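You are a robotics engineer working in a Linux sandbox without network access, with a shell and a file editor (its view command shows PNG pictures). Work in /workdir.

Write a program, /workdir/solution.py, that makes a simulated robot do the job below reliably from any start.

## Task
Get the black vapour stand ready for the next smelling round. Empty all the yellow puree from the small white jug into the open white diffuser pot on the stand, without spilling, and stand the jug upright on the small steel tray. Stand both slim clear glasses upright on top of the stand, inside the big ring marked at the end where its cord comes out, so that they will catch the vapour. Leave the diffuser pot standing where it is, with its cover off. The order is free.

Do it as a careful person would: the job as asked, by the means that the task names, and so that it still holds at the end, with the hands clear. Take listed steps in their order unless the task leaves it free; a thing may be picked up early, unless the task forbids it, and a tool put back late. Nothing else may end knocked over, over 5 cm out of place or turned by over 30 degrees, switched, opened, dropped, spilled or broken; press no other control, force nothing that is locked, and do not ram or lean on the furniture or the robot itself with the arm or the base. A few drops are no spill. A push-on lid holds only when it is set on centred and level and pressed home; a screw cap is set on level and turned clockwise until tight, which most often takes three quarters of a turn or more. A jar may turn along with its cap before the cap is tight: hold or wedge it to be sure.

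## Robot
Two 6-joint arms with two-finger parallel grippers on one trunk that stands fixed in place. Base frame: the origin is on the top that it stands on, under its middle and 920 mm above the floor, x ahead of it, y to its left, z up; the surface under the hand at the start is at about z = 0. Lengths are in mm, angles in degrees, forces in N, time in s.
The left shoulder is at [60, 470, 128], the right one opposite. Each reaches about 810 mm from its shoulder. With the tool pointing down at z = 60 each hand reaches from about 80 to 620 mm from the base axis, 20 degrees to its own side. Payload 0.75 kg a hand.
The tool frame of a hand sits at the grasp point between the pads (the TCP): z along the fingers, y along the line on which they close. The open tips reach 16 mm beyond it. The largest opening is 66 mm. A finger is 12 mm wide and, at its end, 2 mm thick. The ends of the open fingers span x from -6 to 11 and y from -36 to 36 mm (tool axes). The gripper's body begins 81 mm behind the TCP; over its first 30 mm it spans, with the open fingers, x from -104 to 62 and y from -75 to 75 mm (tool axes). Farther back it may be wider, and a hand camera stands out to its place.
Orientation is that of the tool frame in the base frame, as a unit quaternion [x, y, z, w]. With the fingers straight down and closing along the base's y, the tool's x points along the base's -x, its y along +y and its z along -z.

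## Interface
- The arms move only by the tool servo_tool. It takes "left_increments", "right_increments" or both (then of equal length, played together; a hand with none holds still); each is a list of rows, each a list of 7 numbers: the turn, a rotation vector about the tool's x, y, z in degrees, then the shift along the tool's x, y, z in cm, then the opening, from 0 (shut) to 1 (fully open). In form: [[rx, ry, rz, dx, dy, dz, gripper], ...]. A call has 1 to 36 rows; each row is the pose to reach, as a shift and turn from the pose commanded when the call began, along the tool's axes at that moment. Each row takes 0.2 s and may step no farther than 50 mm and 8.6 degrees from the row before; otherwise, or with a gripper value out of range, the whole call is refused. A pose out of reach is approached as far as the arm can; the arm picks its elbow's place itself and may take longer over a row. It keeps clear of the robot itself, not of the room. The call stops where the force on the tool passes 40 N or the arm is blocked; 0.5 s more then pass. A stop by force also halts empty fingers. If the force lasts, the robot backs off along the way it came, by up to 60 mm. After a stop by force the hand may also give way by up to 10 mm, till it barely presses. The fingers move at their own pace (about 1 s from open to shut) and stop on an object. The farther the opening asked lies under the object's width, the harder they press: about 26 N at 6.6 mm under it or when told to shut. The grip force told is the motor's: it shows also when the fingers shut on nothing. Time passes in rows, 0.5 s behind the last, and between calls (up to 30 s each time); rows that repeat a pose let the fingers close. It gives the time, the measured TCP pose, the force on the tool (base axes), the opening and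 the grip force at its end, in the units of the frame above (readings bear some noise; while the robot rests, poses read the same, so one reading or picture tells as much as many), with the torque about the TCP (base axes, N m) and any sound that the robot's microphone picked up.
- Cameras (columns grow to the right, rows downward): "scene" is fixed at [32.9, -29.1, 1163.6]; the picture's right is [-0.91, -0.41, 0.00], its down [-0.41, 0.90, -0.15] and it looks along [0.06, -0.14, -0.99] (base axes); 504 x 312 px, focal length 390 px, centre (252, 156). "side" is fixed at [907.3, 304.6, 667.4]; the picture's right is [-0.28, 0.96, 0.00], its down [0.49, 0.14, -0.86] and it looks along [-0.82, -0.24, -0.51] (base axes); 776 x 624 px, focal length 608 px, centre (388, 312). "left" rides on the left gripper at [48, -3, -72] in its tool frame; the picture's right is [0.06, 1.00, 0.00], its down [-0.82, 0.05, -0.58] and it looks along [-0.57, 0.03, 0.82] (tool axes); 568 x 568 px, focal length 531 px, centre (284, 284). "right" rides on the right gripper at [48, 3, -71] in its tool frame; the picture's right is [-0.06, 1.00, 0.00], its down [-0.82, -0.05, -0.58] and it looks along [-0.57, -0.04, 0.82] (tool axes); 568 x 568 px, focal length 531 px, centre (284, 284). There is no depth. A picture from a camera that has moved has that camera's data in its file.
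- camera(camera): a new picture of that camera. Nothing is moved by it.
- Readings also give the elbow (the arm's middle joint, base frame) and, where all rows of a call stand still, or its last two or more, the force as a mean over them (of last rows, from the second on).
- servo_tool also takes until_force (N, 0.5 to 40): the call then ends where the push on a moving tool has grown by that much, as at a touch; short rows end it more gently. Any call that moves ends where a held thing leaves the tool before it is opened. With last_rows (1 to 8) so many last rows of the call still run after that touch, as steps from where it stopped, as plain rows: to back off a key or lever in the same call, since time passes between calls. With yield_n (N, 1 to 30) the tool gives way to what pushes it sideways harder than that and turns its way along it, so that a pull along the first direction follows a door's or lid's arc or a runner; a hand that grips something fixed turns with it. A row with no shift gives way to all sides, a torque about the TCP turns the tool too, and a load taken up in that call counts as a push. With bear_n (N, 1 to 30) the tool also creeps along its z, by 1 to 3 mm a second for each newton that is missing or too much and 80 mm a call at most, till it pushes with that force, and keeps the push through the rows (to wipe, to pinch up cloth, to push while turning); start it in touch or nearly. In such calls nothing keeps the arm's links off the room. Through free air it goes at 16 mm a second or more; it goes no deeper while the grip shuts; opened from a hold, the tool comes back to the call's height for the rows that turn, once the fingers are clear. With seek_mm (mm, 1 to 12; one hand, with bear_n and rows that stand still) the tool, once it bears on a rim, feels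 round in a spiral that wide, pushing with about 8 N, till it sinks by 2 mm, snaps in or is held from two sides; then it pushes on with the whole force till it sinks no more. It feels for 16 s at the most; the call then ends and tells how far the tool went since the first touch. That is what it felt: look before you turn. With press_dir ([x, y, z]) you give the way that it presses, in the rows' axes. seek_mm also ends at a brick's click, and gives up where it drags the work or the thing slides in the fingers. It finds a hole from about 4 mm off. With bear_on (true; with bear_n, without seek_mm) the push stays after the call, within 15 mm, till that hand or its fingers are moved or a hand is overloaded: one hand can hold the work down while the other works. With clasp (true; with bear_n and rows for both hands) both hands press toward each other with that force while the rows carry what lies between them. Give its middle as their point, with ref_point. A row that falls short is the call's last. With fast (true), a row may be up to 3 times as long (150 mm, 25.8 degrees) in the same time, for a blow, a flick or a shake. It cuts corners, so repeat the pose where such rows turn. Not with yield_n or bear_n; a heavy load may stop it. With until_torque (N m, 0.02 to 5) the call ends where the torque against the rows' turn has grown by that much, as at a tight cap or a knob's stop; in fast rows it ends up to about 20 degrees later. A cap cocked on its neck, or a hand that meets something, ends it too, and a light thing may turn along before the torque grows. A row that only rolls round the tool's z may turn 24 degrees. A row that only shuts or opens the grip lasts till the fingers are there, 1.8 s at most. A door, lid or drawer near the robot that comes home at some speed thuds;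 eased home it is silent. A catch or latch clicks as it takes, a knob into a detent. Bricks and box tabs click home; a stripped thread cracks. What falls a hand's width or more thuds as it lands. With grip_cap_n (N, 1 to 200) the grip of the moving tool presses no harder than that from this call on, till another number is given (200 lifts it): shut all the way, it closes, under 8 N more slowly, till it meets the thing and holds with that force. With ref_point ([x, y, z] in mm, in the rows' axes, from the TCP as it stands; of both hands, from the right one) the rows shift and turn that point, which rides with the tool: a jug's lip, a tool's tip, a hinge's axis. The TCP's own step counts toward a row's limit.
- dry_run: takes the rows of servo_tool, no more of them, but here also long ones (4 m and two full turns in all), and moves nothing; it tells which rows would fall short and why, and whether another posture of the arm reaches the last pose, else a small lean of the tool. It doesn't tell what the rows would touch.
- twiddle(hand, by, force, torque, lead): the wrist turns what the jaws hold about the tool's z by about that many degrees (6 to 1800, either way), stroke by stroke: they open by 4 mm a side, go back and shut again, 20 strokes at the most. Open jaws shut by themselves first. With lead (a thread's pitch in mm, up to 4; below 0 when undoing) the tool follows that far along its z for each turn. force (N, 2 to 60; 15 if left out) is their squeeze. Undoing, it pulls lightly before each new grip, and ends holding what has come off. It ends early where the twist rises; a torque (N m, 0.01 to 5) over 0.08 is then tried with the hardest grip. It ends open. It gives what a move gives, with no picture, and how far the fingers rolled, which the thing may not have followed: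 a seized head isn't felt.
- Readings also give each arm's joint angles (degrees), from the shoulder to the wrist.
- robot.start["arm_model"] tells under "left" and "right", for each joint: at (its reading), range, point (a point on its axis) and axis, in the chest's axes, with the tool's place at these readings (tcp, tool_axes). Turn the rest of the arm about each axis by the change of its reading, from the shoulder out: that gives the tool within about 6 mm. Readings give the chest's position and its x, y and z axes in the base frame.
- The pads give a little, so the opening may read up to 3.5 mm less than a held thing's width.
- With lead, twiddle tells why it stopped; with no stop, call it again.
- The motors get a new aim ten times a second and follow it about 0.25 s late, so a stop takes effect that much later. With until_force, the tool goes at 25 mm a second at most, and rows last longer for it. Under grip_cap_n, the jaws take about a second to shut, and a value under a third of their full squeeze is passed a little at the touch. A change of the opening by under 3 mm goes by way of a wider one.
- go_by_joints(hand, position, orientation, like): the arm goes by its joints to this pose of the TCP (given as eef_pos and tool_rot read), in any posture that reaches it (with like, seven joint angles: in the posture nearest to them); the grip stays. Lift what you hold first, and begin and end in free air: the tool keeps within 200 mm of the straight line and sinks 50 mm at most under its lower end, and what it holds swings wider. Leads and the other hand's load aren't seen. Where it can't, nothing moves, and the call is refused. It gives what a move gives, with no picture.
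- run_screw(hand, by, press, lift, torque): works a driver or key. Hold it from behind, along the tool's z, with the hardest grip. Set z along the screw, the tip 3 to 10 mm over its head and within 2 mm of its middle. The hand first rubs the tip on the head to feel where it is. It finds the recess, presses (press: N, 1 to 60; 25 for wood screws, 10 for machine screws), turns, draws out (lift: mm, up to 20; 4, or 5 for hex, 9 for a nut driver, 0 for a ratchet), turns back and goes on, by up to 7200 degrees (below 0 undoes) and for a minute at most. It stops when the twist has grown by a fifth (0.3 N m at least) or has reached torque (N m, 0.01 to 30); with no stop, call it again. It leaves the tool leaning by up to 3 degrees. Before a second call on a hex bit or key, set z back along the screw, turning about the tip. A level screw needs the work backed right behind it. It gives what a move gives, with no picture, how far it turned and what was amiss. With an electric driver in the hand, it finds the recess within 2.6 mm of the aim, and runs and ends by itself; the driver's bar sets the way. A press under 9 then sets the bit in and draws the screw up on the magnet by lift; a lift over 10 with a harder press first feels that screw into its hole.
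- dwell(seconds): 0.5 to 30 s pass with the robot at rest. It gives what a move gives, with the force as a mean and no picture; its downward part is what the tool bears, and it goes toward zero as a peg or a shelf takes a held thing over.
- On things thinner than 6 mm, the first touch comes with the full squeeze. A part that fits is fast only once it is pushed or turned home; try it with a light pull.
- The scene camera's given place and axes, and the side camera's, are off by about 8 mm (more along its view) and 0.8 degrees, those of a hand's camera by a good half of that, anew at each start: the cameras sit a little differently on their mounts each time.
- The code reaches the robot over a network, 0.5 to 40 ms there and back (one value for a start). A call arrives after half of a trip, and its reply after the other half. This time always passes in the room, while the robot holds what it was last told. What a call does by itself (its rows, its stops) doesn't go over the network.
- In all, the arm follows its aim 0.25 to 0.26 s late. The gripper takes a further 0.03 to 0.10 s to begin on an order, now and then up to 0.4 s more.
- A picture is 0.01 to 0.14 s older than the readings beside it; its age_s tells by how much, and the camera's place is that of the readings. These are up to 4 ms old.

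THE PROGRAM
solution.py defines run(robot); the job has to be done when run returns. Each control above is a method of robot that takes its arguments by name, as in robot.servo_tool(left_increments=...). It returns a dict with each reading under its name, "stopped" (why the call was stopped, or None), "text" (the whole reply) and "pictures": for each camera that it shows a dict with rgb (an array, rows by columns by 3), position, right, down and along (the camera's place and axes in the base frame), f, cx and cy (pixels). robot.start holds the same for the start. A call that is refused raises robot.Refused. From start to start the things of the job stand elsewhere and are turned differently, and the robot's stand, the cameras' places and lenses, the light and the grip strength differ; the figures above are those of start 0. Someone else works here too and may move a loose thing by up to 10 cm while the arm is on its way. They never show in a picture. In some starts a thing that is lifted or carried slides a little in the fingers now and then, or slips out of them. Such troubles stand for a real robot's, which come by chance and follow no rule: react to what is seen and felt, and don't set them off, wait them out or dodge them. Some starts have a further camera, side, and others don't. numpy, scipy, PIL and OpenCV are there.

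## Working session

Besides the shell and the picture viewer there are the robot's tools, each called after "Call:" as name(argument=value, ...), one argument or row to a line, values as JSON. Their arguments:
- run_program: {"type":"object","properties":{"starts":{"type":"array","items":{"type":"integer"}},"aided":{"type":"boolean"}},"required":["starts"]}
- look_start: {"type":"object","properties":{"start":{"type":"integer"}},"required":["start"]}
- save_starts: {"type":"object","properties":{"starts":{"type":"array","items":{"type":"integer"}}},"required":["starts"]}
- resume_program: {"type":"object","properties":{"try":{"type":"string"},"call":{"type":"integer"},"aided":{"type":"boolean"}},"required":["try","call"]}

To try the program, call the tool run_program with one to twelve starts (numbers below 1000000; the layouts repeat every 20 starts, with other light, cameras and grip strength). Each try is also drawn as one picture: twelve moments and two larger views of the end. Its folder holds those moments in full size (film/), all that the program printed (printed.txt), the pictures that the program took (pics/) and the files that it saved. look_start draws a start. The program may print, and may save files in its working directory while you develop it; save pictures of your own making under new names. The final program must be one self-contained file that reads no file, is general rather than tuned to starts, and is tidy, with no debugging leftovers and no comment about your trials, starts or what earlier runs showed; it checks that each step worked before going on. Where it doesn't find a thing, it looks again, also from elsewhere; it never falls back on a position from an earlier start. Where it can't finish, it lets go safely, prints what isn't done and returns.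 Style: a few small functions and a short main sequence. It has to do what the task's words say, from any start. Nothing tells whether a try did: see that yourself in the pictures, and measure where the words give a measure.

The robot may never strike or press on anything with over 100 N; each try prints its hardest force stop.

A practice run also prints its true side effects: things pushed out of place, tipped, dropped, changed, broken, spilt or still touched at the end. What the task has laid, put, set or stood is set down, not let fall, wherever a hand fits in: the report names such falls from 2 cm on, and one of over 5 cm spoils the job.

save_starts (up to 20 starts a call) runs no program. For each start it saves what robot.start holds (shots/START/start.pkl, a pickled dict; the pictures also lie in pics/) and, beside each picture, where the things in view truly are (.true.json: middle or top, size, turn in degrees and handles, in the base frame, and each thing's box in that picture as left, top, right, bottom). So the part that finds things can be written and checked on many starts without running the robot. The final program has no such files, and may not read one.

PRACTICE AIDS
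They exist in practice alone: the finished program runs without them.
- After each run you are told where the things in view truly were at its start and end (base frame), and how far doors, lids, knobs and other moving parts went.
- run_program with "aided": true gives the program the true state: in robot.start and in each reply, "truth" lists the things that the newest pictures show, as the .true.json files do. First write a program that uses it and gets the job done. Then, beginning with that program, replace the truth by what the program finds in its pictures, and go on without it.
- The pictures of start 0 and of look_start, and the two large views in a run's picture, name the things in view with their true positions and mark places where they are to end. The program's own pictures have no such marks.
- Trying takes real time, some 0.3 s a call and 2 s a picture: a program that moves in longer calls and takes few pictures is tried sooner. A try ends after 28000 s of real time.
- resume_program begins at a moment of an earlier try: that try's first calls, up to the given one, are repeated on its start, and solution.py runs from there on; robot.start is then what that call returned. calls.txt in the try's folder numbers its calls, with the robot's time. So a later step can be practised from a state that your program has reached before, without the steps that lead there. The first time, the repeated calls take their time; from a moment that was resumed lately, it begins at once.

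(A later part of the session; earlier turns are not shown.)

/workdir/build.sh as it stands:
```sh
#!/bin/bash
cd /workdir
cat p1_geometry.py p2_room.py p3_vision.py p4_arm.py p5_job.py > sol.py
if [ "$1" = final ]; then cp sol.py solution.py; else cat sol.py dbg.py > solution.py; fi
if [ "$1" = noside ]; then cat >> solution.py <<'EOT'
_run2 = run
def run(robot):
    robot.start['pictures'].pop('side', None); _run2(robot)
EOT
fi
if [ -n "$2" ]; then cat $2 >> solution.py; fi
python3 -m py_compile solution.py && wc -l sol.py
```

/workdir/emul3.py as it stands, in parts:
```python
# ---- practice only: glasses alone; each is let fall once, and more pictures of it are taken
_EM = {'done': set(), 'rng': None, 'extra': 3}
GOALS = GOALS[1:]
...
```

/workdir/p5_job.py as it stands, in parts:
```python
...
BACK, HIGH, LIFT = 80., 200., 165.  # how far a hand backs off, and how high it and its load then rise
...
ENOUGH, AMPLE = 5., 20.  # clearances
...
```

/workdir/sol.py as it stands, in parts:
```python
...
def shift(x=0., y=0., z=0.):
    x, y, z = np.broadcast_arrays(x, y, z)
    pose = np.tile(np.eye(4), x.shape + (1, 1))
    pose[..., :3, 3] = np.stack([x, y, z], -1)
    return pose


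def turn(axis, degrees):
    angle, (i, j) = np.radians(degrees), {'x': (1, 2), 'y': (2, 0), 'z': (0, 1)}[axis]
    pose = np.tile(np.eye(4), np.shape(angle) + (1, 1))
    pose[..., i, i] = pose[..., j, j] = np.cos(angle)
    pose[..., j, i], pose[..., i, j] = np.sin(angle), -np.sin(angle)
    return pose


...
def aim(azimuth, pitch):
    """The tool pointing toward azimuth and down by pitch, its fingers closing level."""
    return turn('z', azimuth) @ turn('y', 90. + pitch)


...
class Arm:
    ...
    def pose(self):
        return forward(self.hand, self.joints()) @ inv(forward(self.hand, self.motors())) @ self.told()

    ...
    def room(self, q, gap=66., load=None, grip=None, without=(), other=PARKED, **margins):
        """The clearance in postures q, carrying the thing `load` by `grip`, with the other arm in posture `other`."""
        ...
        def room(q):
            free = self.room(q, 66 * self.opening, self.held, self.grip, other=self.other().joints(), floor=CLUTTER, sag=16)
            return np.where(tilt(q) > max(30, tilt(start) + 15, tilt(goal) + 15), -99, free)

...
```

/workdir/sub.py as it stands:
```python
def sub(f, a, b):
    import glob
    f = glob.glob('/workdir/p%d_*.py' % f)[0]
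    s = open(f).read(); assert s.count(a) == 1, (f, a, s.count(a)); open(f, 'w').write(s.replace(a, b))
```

View /workdir/v/ly.png

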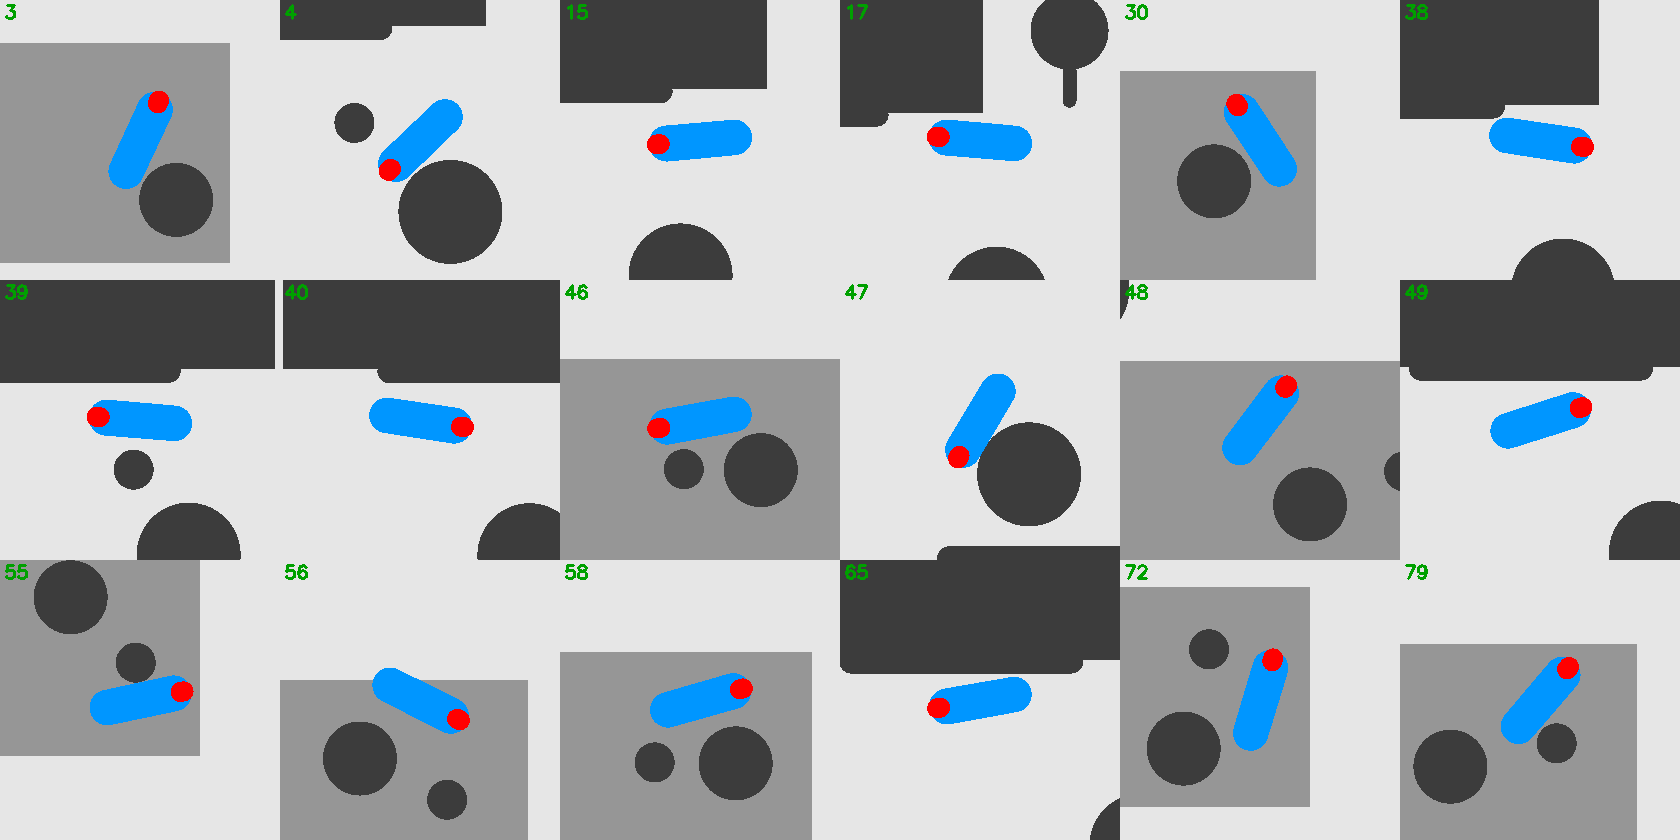

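```bash
cd /workdir && python3 - <<'EOF'
from sub import sub
sub(5,"""LYING_GRIPS = [(shift(-6, 0, z) @ aim(0, pitch) @ turn('z', roll), abs(pitch - 40) / 6 + abs(z - 60) / 8)
               for z, pitch, roll in product((60, 45, 75, 25), (40, 55, 25, 10, 0, -25, -45), (0, 180))]""",
"""LYING_GRIPS = [(turn('z', lean) @ shift(-7 - abs(lean) / 6, 0, z) @ aim(0, pitch) @ turn('z', roll),
                abs(pitch - 40) / 6 + abs(z - 60) / 8 + abs(lean) / 3)
               for lean, z, pitch, roll in product((0, 12, -12, 24, -24), (60, 45, 75, 30, 87, 15),
                                                   (40, 55, 25, 12, 0, -15, -30, -45), (0, 180))]""")
sub(5,"""            if room.max() > ENOUGH and AMPLE - dislike > max([option[0] for option in options], default=-99):""",
"""            promise = (min(room.max(), AMPLE) + AMPLE) / 2 - dislike
            if room.max() > ENOUGH and promise > max([option[0] for option in options], default=-99):""")
sub(5,"if arm.pose()[2, 3] < way[0, 2, 3] - 15:","if arm.pose()[2, 3] < HIGH - 15:")
EOF
./build.sh debug; grep -n -E "DROP|TRUTH aroma|> serve|! |> move_glass|> grasp|> find|Traceback|Error|stand the|STOPPED|> let_go|All|Not" runs/053_start406/printed.txt | cut -c1-170 | tail -32;  time OMP_NUM_THREADS=1 python3 t60.py "[3, 4, 15, 17, 30, 38, 39, 40, 46, 47, 48, 49, 55, 56, 58, 65, 72, 79]" v
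```

```text
1368 sol.py
75:stand the first glass in the ring: the first glass is not in the fingers
76:  133  219 #103  > let_go left
83:  140  225 #109     TRUTH aroma glass (60.0, 199.0, 18.0) -131.0 92
86:  145  230 #115  > find  first glass
130:  194  300 #159  > move_glass  first glass arr432 arr432
131:  194  311 #159   > grasp left first glass (83.7 174.9 20.5 y-38 t92.4) (-6.0 0.0 60.0 y180 t130.0) [140.5 -23.6 129.  -41.2  87.  -70.4]
151:  230  344 #183       TRUTH aroma glass (293.0, 37.0, 198.0) 10.0 1
154:  232  349 #185       TRUTH aroma glass (292.0, 40.0, 197.0) 10.0 1
166:  242  361 #194    > let_go left
173:  249  366 #199  > find  first glass
177:  254  371 #204       TRUTH aroma glass (294.0, 36.0, 124.0) 11.0 0
179:  254  372 #204  > find  second glass
187:  256  378 #208  > move_glass  second glass arr162 arr162
188:  256  380 #208   > grasp right second glass (147.3 -77.0 0.0 y180 t0.0) (3.0 0.0 72.0 y180 t180.0) [  77.9    8.2   84.9    0.    86.8 -102.1]
214:  280  401 #228    DROP second glass (229.4 -31.8 152.4 y172 t13.0) tilt 11.862057435367959
217:  284  405 #231    ! put the second glass is not in the fingers
218:  284  405 #231   ! move_glass the second glass is not in the fingers
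219:stand the second glass in the ring: the second glass is not in the fingers
220:  284  405 #231  > let_go right
222:  286  406 #232   ! let_go a place is out of the right arm's reach
223:stand the second glass in the ring: a place is out of the right arm's reach
225:  288  408 #234     TRUTH aroma glass (231.0, -30.0, 124.0) 100.0 0
229:  296  415 #242  > find  second glass
238:  302  423 #249  > move_glass  second glass arr162 arr162
239:  302  424 #249   > grasp right second glass (229.7 -31.4 75.0 y0 t0.0) (3.0 0.0 72.0 y180 t180.0) [68.5 23.6 57.1 -0.  99.2 68.5]
261:  322  443 #267       TRUTH aroma glass (224.0, -15.0, 213.0) 91.0 1
273:  332  454 #276    > let_go right
279:  337  458 #280  > find  second glass
282:  340  461 #283       TRUTH aroma glass (222.0, -17.0, 124.0) 92.0 0
284:  340  461 #283  > find  first glass
289:  346  467 #288  > find  second glass
296:All done.
3 plate [308.  54.] y155 gap -1 | r fir p-15 c5 put r256 t92 | r fir p40 c8 put r56 t0 33s
4 table [71. 30.] y-46 gap 2 | r fir p25 c4 put r48 t0 9s
15 table [135. -20.] y-85 gap 21 | r fir p12 c1 put r48 t0 8s
17 table [158.  16.] y-95 gap 6 TROUBLE no hand can take the first glass 18s
30 plate [337. -30.] y-147 gap -0 TROUBLE no hand can take the first glass 18s
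38 table [150.  22.] y81 gap -0 | r fir p-45 c2 put r373 t92 | r fir p40 c12 put r63 t0 31s
39 table [134.  48.] y-95 gap 11 TROUBLE no hand can take the first glass 19s
40 table [135. 109.] y81 gap 13 TROUBLE no hand can take the second glass 20s
46 plate [345.  19.] y-80 gap -0 TROUBLE no hand can take the second glass 18s
47 table [54. 49.] y-31 gap -1 | r sec p40 c2 put r48 t0 10s
48 plate [347. 219.] y143 gap -0 | l sec p25 c4 put r63 t0 8s
49 table [132. 120.] y108 gap 11 | l sec p40 c0 put r63 t0 8s
55 plate [242. -27.] y102 gap -1 | l sec p40 c7 put r48 t0 7s
56 plate [385. 121.] y63 gap -0 | l sec p40 c-2 put r48 t0 8s
58 plate [358.  75.] y106 gap -0 TROUBLE no hand can take the second glass 17s
65 table [145. 161.] y-80 gap 2 TROUBLE no hand can take the second glass 19s
72 plate [292.  63.] y163 gap -0 | r sec p12 c0 put r48 t0 9s
79 plate [349.  11.] y140 gap -0 | r sec p-30 c6 put r330 t92 | r sec p40 c8 put r48 t0 23s
table 5 of 9
plate 6 of 9
[17, 30, 39, 40, 46, 58, 65]
real	2m34.098s
user	4m40.716s
sys	0m1.146s
```

```bash
cd /workdir && sed -i "s/'extra': 3/'extra': 0/" emul3.py && ./build.sh debug emul3.py
```

```text
1368 sol.py
```

Call:
run_program(
  starts=[409,410,411,412,413,414,403,404],
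  aided=true,
)

```text
start 409: the program ran to its end; ended at 1958 s after 1503 calls; force stops 0; side effects: aroma glass tipped; picture: runs/054_start409/film.png
truly, at the start (base frame, mm): milk jug middle [151.0, -268.0, 50.0], turned -88.0 degrees; mist diffuser middle [288.0, 58.0, 114.0], turned -42.0 degrees; catch tray top [272.0, -256.0, 4.0], turned 93.0 degrees; aroma glass middle [98.0, 60.0, 49.0], turned -79.0 degrees; second vapour ring top [296.0, 23.0, 75.0], turned -90.0 degrees; aroma glass middle [136.0, 218.0, 49.0], turned 111.0 degrees; black photo camera middle [275.0, -568.0, 56.0], turned -165.0 degrees; diffuser cover middle [480.0, 330.0, 52.0], turned -90.0 degrees; pencil middle [280.0, 625.0, 4.0], turned -2.0 degrees; grinder catch tray middle [272.0, -256.0, 7.0], turned 93.0 degrees; black tasting cup middle [585.0, 506.0, 50.0], turned -90.0 degrees; black vapour stand cord middle [456.0, -486.0, -48.0]; pear juice test tube middle [592.0, 387.0, 54.0], turned -92.0 degrees; pear juice test tube middle [607.0, -496.0, 54.0], turned -91.0 degrees; water test tube middle [607.0, -524.0, 54.0], turned -91.0 degrees; water test tube middle [591.0, 359.0, 54.0], turned -92.0 degrees
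truly, at the end (base frame, mm): milk jug middle [151.0, -268.0, 50.0], turned -88.0 degrees; mist diffuser middle [288.0, 58.0, 114.0], turned -42.0 degrees; catch tray top [272.0, -256.0, 4.0], turned 93.0 degrees; aroma glass middle [-19.0, 129.0, 18.0], turned -90.0 degrees; second vapour ring top [296.0, 23.0, 75.0], turned -90.0 degrees; aroma glass middle [279.0, -22.0, 124.0], turned 106.0 degrees; black photo camera middle [275.0, -568.0, 56.0], turned -165.0 degrees; diffuser cover middle [480.0, 330.0, 52.0], turned -90.0 degrees; pencil middle [280.0, 625.0, 4.0], turned -2.0 degrees; grinder catch tray middle [272.0, -256.0, 7.0], turned 93.0 degrees; black vapour stand cord middle [456.0, -486.0, -48.0]; pear juice test tube middle [592.0, 387.0, 54.0], turned -92.0 degrees; pear juice test tube middle [607.0, -496.0, 54.0], turned -91.0 degrees; water test tube middle [607.0, -524.0, 54.0], turned -91.0 degrees; water test tube middle [591.0, 359.0, 54.0], turned -92.0 degrees; water test tube middle [606.0, -551.0, 54.0], turned -91.0 degrees
truly, parts that move: second mist switch turns from 0 (shut) to 50 (open) degrees: -0 at the start, -0 to -0 on the way, -0 at the end; first mist switch turns from 0 (shut) to 50 (open) degrees: -0 at the start, -0 to -0 on the way, -0 at the end
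================================================================================================================================================================================================================================================================================================================================================================================================================================================================================================================================================================================================================================================================================================================================================================================================================================================================================================================================================================================================================================================================================================================================================================================================================================================================================================================================================================================================================================================================================================================================================================================================================================================================================================================================================================================================================================================================================================================================================================================================================================================================================================================================================================================================================================================================================================================================================================================================================================================================================================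===================================================================================================

start 410: the program ran to its end; ended at 337 s after 261 calls; force stops 0; side effects: aroma glass was dropped, not set down; aroma glass was let fall 5 cm into its place; picture: runs/054_start410/film.png
truly, at the start (base frame, mm): milk jug middle [94.0, -262.0, 50.0], turned 176.0 degrees; mist diffuser middle [296.0, 16.0, 114.0], turned 76.0 degrees; catch tray top [260.0, -210.0, 4.0], turned -90.0 degrees; aroma glass middle [139.0, 3.0, 49.0], turned 151.0 degrees; second vapour ring top [296.0, 23.0, 75.0], turned -90.0 degrees; aroma glass middle [27.0, 174.0, 49.0], turned -105.0 degrees; black photo camera middle [275.0, -568.0, 56.0], turned -165.0 degrees; diffuser cover middle [480.0, 330.0, 52.0], turned -90.0 degrees; pencil middle [280.0, 625.0, 4.0], turned -2.0 degrees; black tasting cup middle [585.0, 506.0, 50.0], turned -90.0 degrees; black vapour stand cord middle [456.0, -486.0, -48.0]; pear juice test tube middle [592.0, 387.0, 54.0], turned -92.0 degrees; pear juice test tube middle [607.0, -496.0, 54.0], turned -91.0 degrees; water test tube middle [591.0, 359.0, 54.0], turned -92.0 degrees; grinder catch tray middle [260.0, -210.0, 7.0], turned -90.0 degrees; water test tube middle [607.0, -524.0, 54.0], turned -91.0 degrees
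truly, at the end (base frame, mm): milk jug middle [94.0, -262.0, 50.0], turned 176.0 degrees; mist diffuser middle [296.0, 16.0, 114.0], turned 76.0 degrees; catch tray top [260.0, -210.0, 4.0], turned -90.0 degrees; aroma glass middle [224.0, 37.0, 124.0], turned 138.0 degrees; second vapour ring top [296.0, 23.0, 75.0], turned -90.0 degrees; aroma glass middle [297.0, 83.0, 124.0], turned 164.0 degrees; black photo camera middle [275.0, -568.0, 56.0], turned -165.0 degrees; diffuser cover middle [480.0, 330.0, 52.0], turned -90.0 degrees; pencil middle [280.0, 625.0, 4.0], turned -2.0 degrees; black tasting cup middle [585.0, 506.0, 50.0], turned -90.0 degrees; pear juice test tube middle [592.0, 387.0, 54.0], turned -92.0 degrees; black vapour stand cord middle [456.0, -486.0, -48.0]; water test tube middle [591.0, 359.0, 54.0], turned -92.0 degrees; pear juice test tube middle [607.0, -496.0, 54.0], turned -91.0 degrees; water test tube middle [607.0, -524.0, 54.0], turned -91.0 degrees; water test tube middle [590.0, 332.0, 54.0], turned -92.0 degrees
truly, parts that move: second mist switch turns from 0 (shut) to 50 (open) degrees: -0 at the start, -0 to -0 on the way, -0 at the end; first mist switch turns from 0 (shut) to 50 (open) degrees: -0 at the start, -0 to -0 on the way, -0 at the end
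================================================================================================================================================================================================================================================================================================================================================================================================================================================================================================================================================================================================================================================================================================================================================================================================================================================================================================================================================================================================================================================================================================================================================================================================================================================================================================================================================================================================================================================================================================================================================================================================================================================================================================================================================================================================================================================================================================================================================================================================================================================================================================================================================================================================================================================================================================================================================================================================================================================================================================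===================================================================================================

start 411: the program ran to its end; ended at 391 s after 276 calls; force stops 0; side effects: aroma glass tipped; aroma glass is still touched; aroma glass was dropped, not set down; aroma glass was let fall 16 cm into its place; picture: runs/054_start411/film.png
truly, at the start (base frame, mm): milk jug middle [38.0, -167.0, 50.0], turned -64.0 degrees; mist diffuser middle [289.0, 99.0, 114.0], turned -2.0 degrees; catch tray top [230.0, -220.0, 4.0], turned -122.0 degrees; aroma glass middle [49.0, 88.0, 49.0], turned 7.0 degrees; second vapour ring top [296.0, 23.0, 75.0], turned -90.0 degrees; aroma glass middle [142.0, 173.0, 49.0], turned 143.0 degrees; black photo camera middle [275.0, -568.0, 56.0], turned -165.0 degrees; diffuser cover middle [480.0, 330.0, 52.0], turned -90.0 degrees; pencil middle [280.0, 625.0, 4.0], turned -2.0 degrees; black tasting cup middle [585.0, 506.0, 50.0], turned -90.0 degrees; pear juice test tube middle [592.0, 387.0, 54.0], turned -92.0 degrees; black vapour stand cord middle [456.0, -486.0, -48.0]; pear juice test tube middle [607.0, -496.0, 54.0], turned -91.0 degrees; water test tube middle [591.0, 359.0, 54.0], turned -92.0 degrees; grinder catch tray middle [230.0, -220.0, 7.0], turned -122.0 degrees; water test tube middle [607.0, -524.0, 54.0], turned -91.0 degrees
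truly, at the end (base frame, mm): milk jug middle [38.0, -167.0, 50.0], turned -64.0 degrees; mist diffuser middle [289.0, 99.0, 114.0], turned -2.0 degrees; catch tray top [230.0, -220.0, 4.0], turned -122.0 degrees; aroma glass middle [87.0, -50.0, 143.0], turned -10.0 degrees; aroma glass middle [294.0, -28.0, 124.0], turned -35.0 degrees; grinder catch tray middle [230.0, -220.0, 7.0], turned -122.0 degrees; black photo camera middle [275.0, -568.0, 56.0], turned -165.0 degrees; black vapour stand middle [296.0, 130.0, 43.0], turned -90.0 degrees; first mist switch middle [187.0, 230.0, 30.0], turned to -0.0 degrees (shut 0.0, open 50.0); black vapour stand cord middle [456.0, -486.0, -48.0]; pear juice test tube middle [607.0, -496.0, 54.0], turned -91.0 degrees; water test tube middle [607.0, -524.0, 54.0], turned -91.0 degrees; water test tube middle [606.0, -551.0, 54.0], turned -91.0 degrees; cherry juice test tube middle [630.0, -497.0, 54.0], turned -91.0 degrees; lime syrup test tube middle [629.0, -524.0, 54.0], turned -91.0 degrees; lime syrup test tube middle [629.0, -552.0, 54.0], turned -91.0 degrees
truly, parts that move: second mist switch turns from 0 (shut) to 50 (open) degrees: -0 at the start, -0 to -0 on the way, -0 at the end; first mist switch turns from 0 (shut) to 50 (open) degrees: -0 at the start, -0 to -0 on the way, -0 at the end
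================================================================================================================================================================================================================================================================================================================================================================================================================================================================================================================================================================================================================================================================================================================================================================================================================================================================================================================================================================================================================================================================================================================================================================================================================================================================================================================================================================================================================================================================================================================================================================================================================================================================================================================================================================================================================================================================================================================================================================================================================================================================================================================================================================================================================================================================================================================================================================================================================================================================================================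===================================================================================================

start 412: the program ran to its end; ended at 529 s after 286 calls; force stops 0; side effects: aroma glass tipped; aroma glass was dropped, not set down; aroma glass was let fall 14 cm into its place; picture: runs/054_start412/film.png
truly, at the start (base frame, mm): milk jug middle [99.0, -167.0, 50.0], turned 73.0 degrees; mist diffuser middle [244.0, 140.0, 114.0], turned -37.0 degrees; catch tray top [253.0, -181.0, 4.0], turned 176.0 degrees; aroma glass middle [67.0, 86.0, 49.0], turned -72.0 degrees; second vapour ring top [296.0, 123.0, 75.0], turned -90.0 degrees; aroma glass middle [137.0, 297.0, 49.0], turned 103.0 degrees; black photo camera middle [275.0, -468.0, 56.0], turned -165.0 degrees; diffuser cover middle [480.0, 430.0, 52.0], turned -90.0 degrees; black vapour stand middle [296.0, 230.0, 43.0], turned -90.0 degrees; water test tube middle [591.0, 459.0, 54.0], turned -92.0 degrees; pear juice test tube middle [592.0, 487.0, 54.0], turned -92.0 degrees; water test tube middle [590.0, 432.0, 54.0], turned -92.0 degrees; water test tube middle [606.0, -451.0, 54.0], turned -91.0 degrees; pencil middle [280.0, 725.0, 4.0], turned -2.0 degrees; water test tube middle [607.0, -424.0, 54.0], turned -91.0 degrees; black vapour stand cord middle [456.0, -386.0, -48.0]
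truly, at the end (base frame, mm): milk jug middle [99.0, -167.0, 50.0], turned 73.0 degrees; mist diffuser middle [244.0, 140.0, 114.0], turned -37.0 degrees; catch tray top [253.0, -181.0, 4.0], turned 176.0 degrees; aroma glass middle [341.0, 131.0, 124.0], turned -1.0 degrees; second vapour ring top [296.0, 123.0, 75.0], turned -90.0 degrees; aroma glass middle [283.0, 190.0, 93.0], turned 72.0 degrees; black photo camera middle [275.0, -468.0, 56.0], turned -165.0 degrees; diffuser cover middle [480.0, 430.0, 52.0], turned -90.0 degrees; black vapour stand middle [296.0, 230.0, 43.0], turned -90.0 degrees; water test tube middle [591.0, 459.0, 54.0], turned -92.0 degrees; water test tube middle [590.0, 432.0, 54.0], turned -92.0 degrees; pear juice test tube middle [592.0, 487.0, 54.0], turned -92.0 degrees; water test tube middle [606.0, -451.0, 54.0], turned -91.0 degrees; lime syrup test tube middle [613.0, 431.0, 54.0], turned -92.0 degrees; water test tube middle [607.0, -424.0, 54.0], turned -91.0 degrees; black vapour stand cord middle [456.0, -386.0, -48.0]
truly, parts that move: second mist switch turns from 0 (shut) to 50 (open) degrees: -0 at the start, -0 to -0 on the way, -0 at the end; first mist switch turns from 0 (shut) to 50 (open) degrees: -0 at the start, -0 to -0 on the way, -0 at the end
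================================================================================================================================================================================================================================================================================================================================================================================================================================================================================================================================================================================================================================================================================================================================================================================================================================================================================================================================================================================================================================================================================================================================================================================================================================================================================================================================================================================================================================================================================================================================================================================================================================================================================================================================================================================================================================================================================================================================================================================================================================================================================================================================================================================================================================================================================================================================================================================================================================================================================================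===================================================================================================

start 413: the program ran to its end; ended at 384 s after 282 calls; force stops 0; side effects: aroma glass is still touched; picture: runs/054_start413/film.png
truly, at the start (base frame, mm): milk jug middle [9.0, -302.0, 50.0], turned 8.0 degrees; mist diffuser middle [254.0, -132.0, 114.0], turned -141.0 degrees; catch tray top [266.0, -516.0, 4.0], turned -178.0 degrees; aroma glass middle [-2.0, -165.0, 49.0], turned 156.0 degrees; second vapour ring top [296.0, -177.0, 75.0], turned -90.0 degrees; aroma glass middle [75.0, -66.0, 49.0], turned 165.0 degrees; pencil middle [280.0, 425.0, 4.0], turned -2.0 degrees; judge 3 score sheet middle [321.0, 575.0, 3.0]; judge 3 clipboard middle [330.0, 575.0, 7.0], turned -89.0 degrees; judge 3 clipboard clip middle [450.0, 577.0, 8.0], turned to 1.2 degrees (shut 0.0, open 34.0); water test tube middle [590.0, 503.0, 54.0], turned -88.0 degrees; water test tube middle [589.0, 531.0, 54.0], turned -88.0 degrees; pear juice test tube middle [588.0, 558.0, 54.0], turned -88.0 degrees; lime syrup test tube middle [613.0, 504.0, 54.0], turned -88.0 degrees; lime syrup test tube middle [612.0, 531.0, 54.0], turned -88.0 degrees; cherry juice test tube middle [611.0, 559.0, 54.0], turned -88.0 degrees
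truly, at the end (base frame, mm): milk jug middle [9.0, -302.0, 50.0], turned 8.0 degrees; mist diffuser middle [254.0, -132.0, 114.0], turned -141.0 degrees; catch tray top [266.0, -516.0, 4.0], turned -178.0 degrees; aroma glass middle [313.0, -220.0, 124.0], turned -151.0 degrees; second vapour ring top [296.0, -177.0, 75.0], turned -90.0 degrees; aroma glass middle [243.0, -209.0, 231.0], turned -10.0 degrees; second mist switch middle [187.0, -170.0, 30.0], turned to -0.0 degrees (shut 0.0, open 50.0); black vapour stand middle [296.0, -70.0, 43.0], turned -90.0 degrees; pencil middle [280.0, 425.0, 4.0], turned -2.0 degrees; judge 3 score sheet middle [321.0, 575.0, 3.0]; judge 3 clipboard middle [330.0, 575.0, 7.0], turned -89.0 degrees; pencil middle [475.0, -100.0, 4.0], turned -86.0 degrees; judge 3 clipboard clip middle [450.0, 577.0, 8.0], turned to 1.2 degrees (shut 0.0, open 34.0); grinder catch tray middle [266.0, -516.0, 7.0], turned -178.0 degrees; lime syrup test tube middle [586.0, -246.0, 54.0], turned 91.0 degrees; lime syrup test tube middle [586.0, -274.0, 54.0], turned 91.0 degrees
truly, parts that move: judge 3 clipboard clip turns from 0 (shut) to 34 (open) degrees: 1.2 at the start, 1.2 to 1.2 on the way, 1.2 at the end; second mist switch turns from 0 (shut) to 50 (open) degrees: -0 at the start, -0 to -0 on the way, -0 at the end; first mist switch turns from 0 (shut) to 50 (open) degrees: -0 at the start, -0 to -0 on the way, -0 at the end
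================================================================================================================================================================================================================================================================================================================================================================================================================================================================================================================================================================================================================================================================================================================================================================================================================================================================================================================================================================================================================================================================================================================================================================================================================================================================================================================================================================================================================================================================================================================================================================================================================================================================================================================================================================================================================================================================================================================================================================================================================================================================================================================================================================================================================================================================================================================================================================================================================================================================================================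===================================================================================================

start 414: the program ran to its end; ended at 379 s after 282 calls; force stops 0; side effects: aroma glass is still touched; aroma glass was dropped, not set down; aroma glass was let fall 5 cm into its place; picture: runs/054_start414/film.png
truly, at the start (base frame, mm): milk jug middle [23.0, -179.0, 50.0], turned -102.0 degrees; mist diffuser middle [285.0, -9.0, 114.0], turned -130.0 degrees; catch tray top [247.0, -232.0, 4.0], turned -176.0 degrees; aroma glass middle [15.0, 102.0, 49.0], turned 82.0 degrees; second vapour ring top [296.0, 23.0, 75.0], turned -90.0 degrees; aroma glass middle [55.0, 165.0, 49.0], turned 162.0 degrees; black photo camera middle [275.0, -568.0, 56.0], turned -165.0 degrees; diffuser cover middle [480.0, 330.0, 52.0], turned -90.0 degrees; pencil middle [280.0, 625.0, 4.0], turned -2.0 degrees; black tasting cup middle [585.0, 506.0, 50.0], turned -90.0 degrees; grinder catch tray middle [247.0, -232.0, 7.0], turned -176.0 degrees; black vapour stand cord middle [456.0, -486.0, -48.0]; pear juice test tube middle [592.0, 387.0, 54.0], turned -92.0 degrees; pear juice test tube middle [607.0, -496.0, 54.0], turned -91.0 degrees; water test tube middle [591.0, 359.0, 54.0], turned -92.0 degrees; water test tube middle [607.0, -524.0, 54.0], turned -91.0 degrees
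truly, at the end (base frame, mm): milk jug middle [23.0, -179.0, 50.0], turned -102.0 degrees; mist diffuser middle [285.0, -9.0, 114.0], turned -130.0 degrees; catch tray top [247.0, -232.0, 4.0], turned -176.0 degrees; aroma glass middle [247.0, 48.0, 229.0], turned 88.0 degrees; second vapour ring top [296.0, 23.0, 75.0], turned -90.0 degrees; aroma glass middle [314.0, 69.0, 124.0], turned -74.0 degrees; black vapour stand middle [296.0, 130.0, 43.0], turned -90.0 degrees; first mist switch middle [187.0, 230.0, 30.0], turned to -0.0 degrees (shut 0.0, open 50.0); black photo camera middle [275.0, -568.0, 56.0], turned -165.0 degrees; pencil middle [475.0, 100.0, 4.0], turned -86.0 degrees; grinder catch tray middle [247.0, -232.0, 7.0], turned -176.0 degrees; black tasting cup middle [584.0, 97.0, 50.0], turned -90.0 degrees; diffuser cover middle [480.0, 330.0, 52.0], turned -90.0 degrees; lime syrup test tube middle [586.0, -46.0, 54.0], turned 91.0 degrees; black vapour stand cord middle [456.0, -486.0, -48.0]; lime syrup test tube middle [587.0, -74.0, 54.0], turned 91.0 degrees
truly, parts that move: second mist switch turns from 0 (shut) to 50 (open) degrees: -0 at the start, -0 to -0 on the way, -0 at the end; first mist switch turns from 0 (shut) to 50 (open) degrees: -0 at the start, -0 to -0 on the way, -0 at the end
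================================================================================================================================================================================================================================================================================================================================================================================================================================================================================================================================================================================================================================================================================================================================================================================================================================================================================================================================================================================================================================================================================================================================================================================================================================================================================================================================================================================================================================================================================================================================================================================================================================================================================================================================================================================================================================================================================================================================================================================================================================================================================================================================================================================================================================================================================================================================================================================================================================================================================================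===================================================================================================

start 403: the program ran to its end; ended at 400 s after 280 calls; force stops 0; side effects: aroma glass is still touched; aroma glass was dropped, not set down; aroma glass was let fall 5 cm into its place; picture: runs/054_start403/film.png
truly, at the start (base frame, mm): milk jug middle [-5.0, -188.0, 50.0], turned -160.0 degrees; mist diffuser middle [249.0, 18.0, 114.0], turned 26.0 degrees; catch tray top [254.0, -196.0, 4.0], turned 68.0 degrees; aroma glass middle [94.0, 73.0, 49.0], turned 34.0 degrees; second vapour ring top [296.0, 73.0, 75.0], turned -90.0 degrees; aroma glass middle [75.0, 257.0, 49.0], turned 137.0 degrees; black photo camera middle [275.0, -518.0, 56.0], turned -165.0 degrees; diffuser cover middle [480.0, 380.0, 52.0], turned -90.0 degrees; pencil middle [280.0, 675.0, 4.0], turned -2.0 degrees; pear juice test tube middle [592.0, 437.0, 54.0], turned -92.0 degrees; water test tube middle [591.0, 409.0, 54.0], turned -92.0 degrees; water test tube middle [590.0, 382.0, 54.0], turned -92.0 degrees; black vapour stand cord middle [456.0, -436.0, -48.0]; black vapour stand middle [296.0, 180.0, 43.0], turned -90.0 degrees; water test tube middle [607.0, -474.0, 54.0], turned -91.0 degrees; water test tube middle [606.0, -501.0, 54.0], turned -91.0 degrees
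truly, at the end (base frame, mm): milk jug middle [-5.0, -188.0, 50.0], turned -160.0 degrees; mist diffuser middle [249.0, 18.0, 114.0], turned 26.0 degrees; catch tray top [254.0, -196.0, 4.0], turned 68.0 degrees; aroma glass middle [235.0, 109.0, 213.0], turned 158.0 degrees; second vapour ring top [296.0, 73.0, 75.0], turned -90.0 degrees; aroma glass middle [329.0, 106.0, 124.0], turned 137.0 degrees; black vapour stand middle [296.0, 180.0, 43.0], turned -90.0 degrees; black photo camera middle [275.0, -518.0, 56.0], turned -165.0 degrees; pencil middle [475.0, 150.0, 4.0], turned -86.0 degrees; grinder catch tray middle [254.0, -196.0, 7.0], turned 68.0 degrees; black tasting cup middle [584.0, 147.0, 50.0], turned -90.0 degrees; diffuser cover middle [480.0, 380.0, 52.0], turned -90.0 degrees; lime syrup test tube middle [586.0, 4.0, 54.0], turned 91.0 degrees; black vapour stand cord middle [456.0, -436.0, -48.0]; water test tube middle [607.0, -474.0, 54.0], turned -91.0 degrees; water test tube middle [606.0, -501.0, 54.0], turned -91.0 degrees
truly, parts that move: second mist switch turns from 0 (shut) to 50 (open) degrees: -0 at the start, -0 to -0 on the way, -0 at the end; first mist switch turns from 0 (shut) to 50 (open) degrees: -0 at the start, -0 to -0 on the way, -0 at the end
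================================================================================================================================================================================================================================================================================================================================================================================================================================================================================================================================================================================================================================================================================================================================================================================================================================================================================================================================================================================================================================================================================================================================================================================================================================================================================================================================================================================================================================================================================================================================================================================================================================================================================================================================================================================================================================================================================================================================================================================================================================================================================================================================================================================================================================================================================================================================================================================================================================================================================================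===================================================================================================

start 404: the program ran to its end; ended at 622 s after 462 calls; force stops 0; side effects: aroma glass tipped; pencil was pushed out of place; aroma glass was dropped, not set down; picture: runs/054_start404/film.png
truly, at the start (base frame, mm): milk jug middle [56.0, -119.0, 50.0], turned 161.0 degrees; mist diffuser middle [356.0, 13.0, 114.0], turned -64.0 degrees; catch tray top [256.0, -149.0, 4.0], turned 68.0 degrees; aroma glass middle [88.0, 17.0, 49.0], turned 2.0 degrees; second vapour ring top [296.0, 73.0, 75.0], turned -90.0 degrees; aroma glass middle [89.0, 96.0, 49.0], turned -54.0 degrees; black photo camera middle [275.0, -518.0, 56.0], turned -165.0 degrees; diffuser cover middle [480.0, 380.0, 52.0], turned -90.0 degrees; pencil middle [280.0, 675.0, 4.0], turned -2.0 degrees; pear juice test tube middle [592.0, 437.0, 54.0], turned -92.0 degrees; water test tube middle [591.0, 409.0, 54.0], turned -92.0 degrees; water test tube middle [590.0, 382.0, 54.0], turned -92.0 degrees; black vapour stand cord middle [456.0, -436.0, -48.0]; black vapour stand middle [296.0, 180.0, 43.0], turned -90.0 degrees; water test tube middle [607.0, -474.0, 54.0], turned -91.0 degrees; black tasting cup middle [585.0, 556.0, 50.0], turned -90.0 degrees
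truly, at the end (base frame, mm): milk jug middle [56.0, -119.0, 50.0], turned 161.0 degrees; mist diffuser middle [356.0, 13.0, 114.0], turned -64.0 degrees; catch tray top [256.0, -149.0, 4.0], turned 68.0 degrees; aroma glass middle [520.0, 147.0, 18.0], turned -25.0 degrees; second vapour ring top [296.0, 73.0, 75.0], turned -90.0 degrees; aroma glass middle [309.0, 115.0, 124.0], turned -143.0 degrees; pencil middle [458.0, 187.0, 4.0], turned -116.0 degrees; black tasting cup middle [584.0, 147.0, 50.0], turned -90.0 degrees; black vapour stand middle [296.0, 180.0, 43.0], turned -90.0 degrees; lime syrup test tube middle [586.0, 4.0, 54.0], turned 91.0 degrees; water test tube middle [609.0, 4.0, 54.0], turned 91.0 degrees; lime syrup test tube middle [587.0, -24.0, 54.0], turned 91.0 degrees; diffuser cover middle [480.0, 380.0, 52.0], turned -90.0 degrees; water test tube middle [610.0, -23.0, 54.0], turned 91.0 degrees; test tube rack middle [598.0, -22.0, 39.0], turned 91.0 degrees; cherry juice test tube middle [587.0, -51.0, 54.0], turned 91.0 degrees
truly, parts that move: first mist switch turns from 0 (shut) to 50 (open) degrees: -0 at the start, -0 to -0 on the way, -0 at the end; second mist switch turns from 0 (shut) to 50 (open) degrees: -0 at the start, -0 to -0 on the way, -0 at the end
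================================================================================================================================================================================================================================================================================================================================================================================================================================================================================================================================================================================================================================================================================================================================================================================================================================================================================================================================================================================================================================================================================================================================================================================================================================================================================================================================================================================================================================================================================================================================================================================================================================================================================================================================================================================================================================================================================================================================================================================================================================================================================================================================================================================================================================================================================================================================================================================================================================================================================================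===================================================================================================
```

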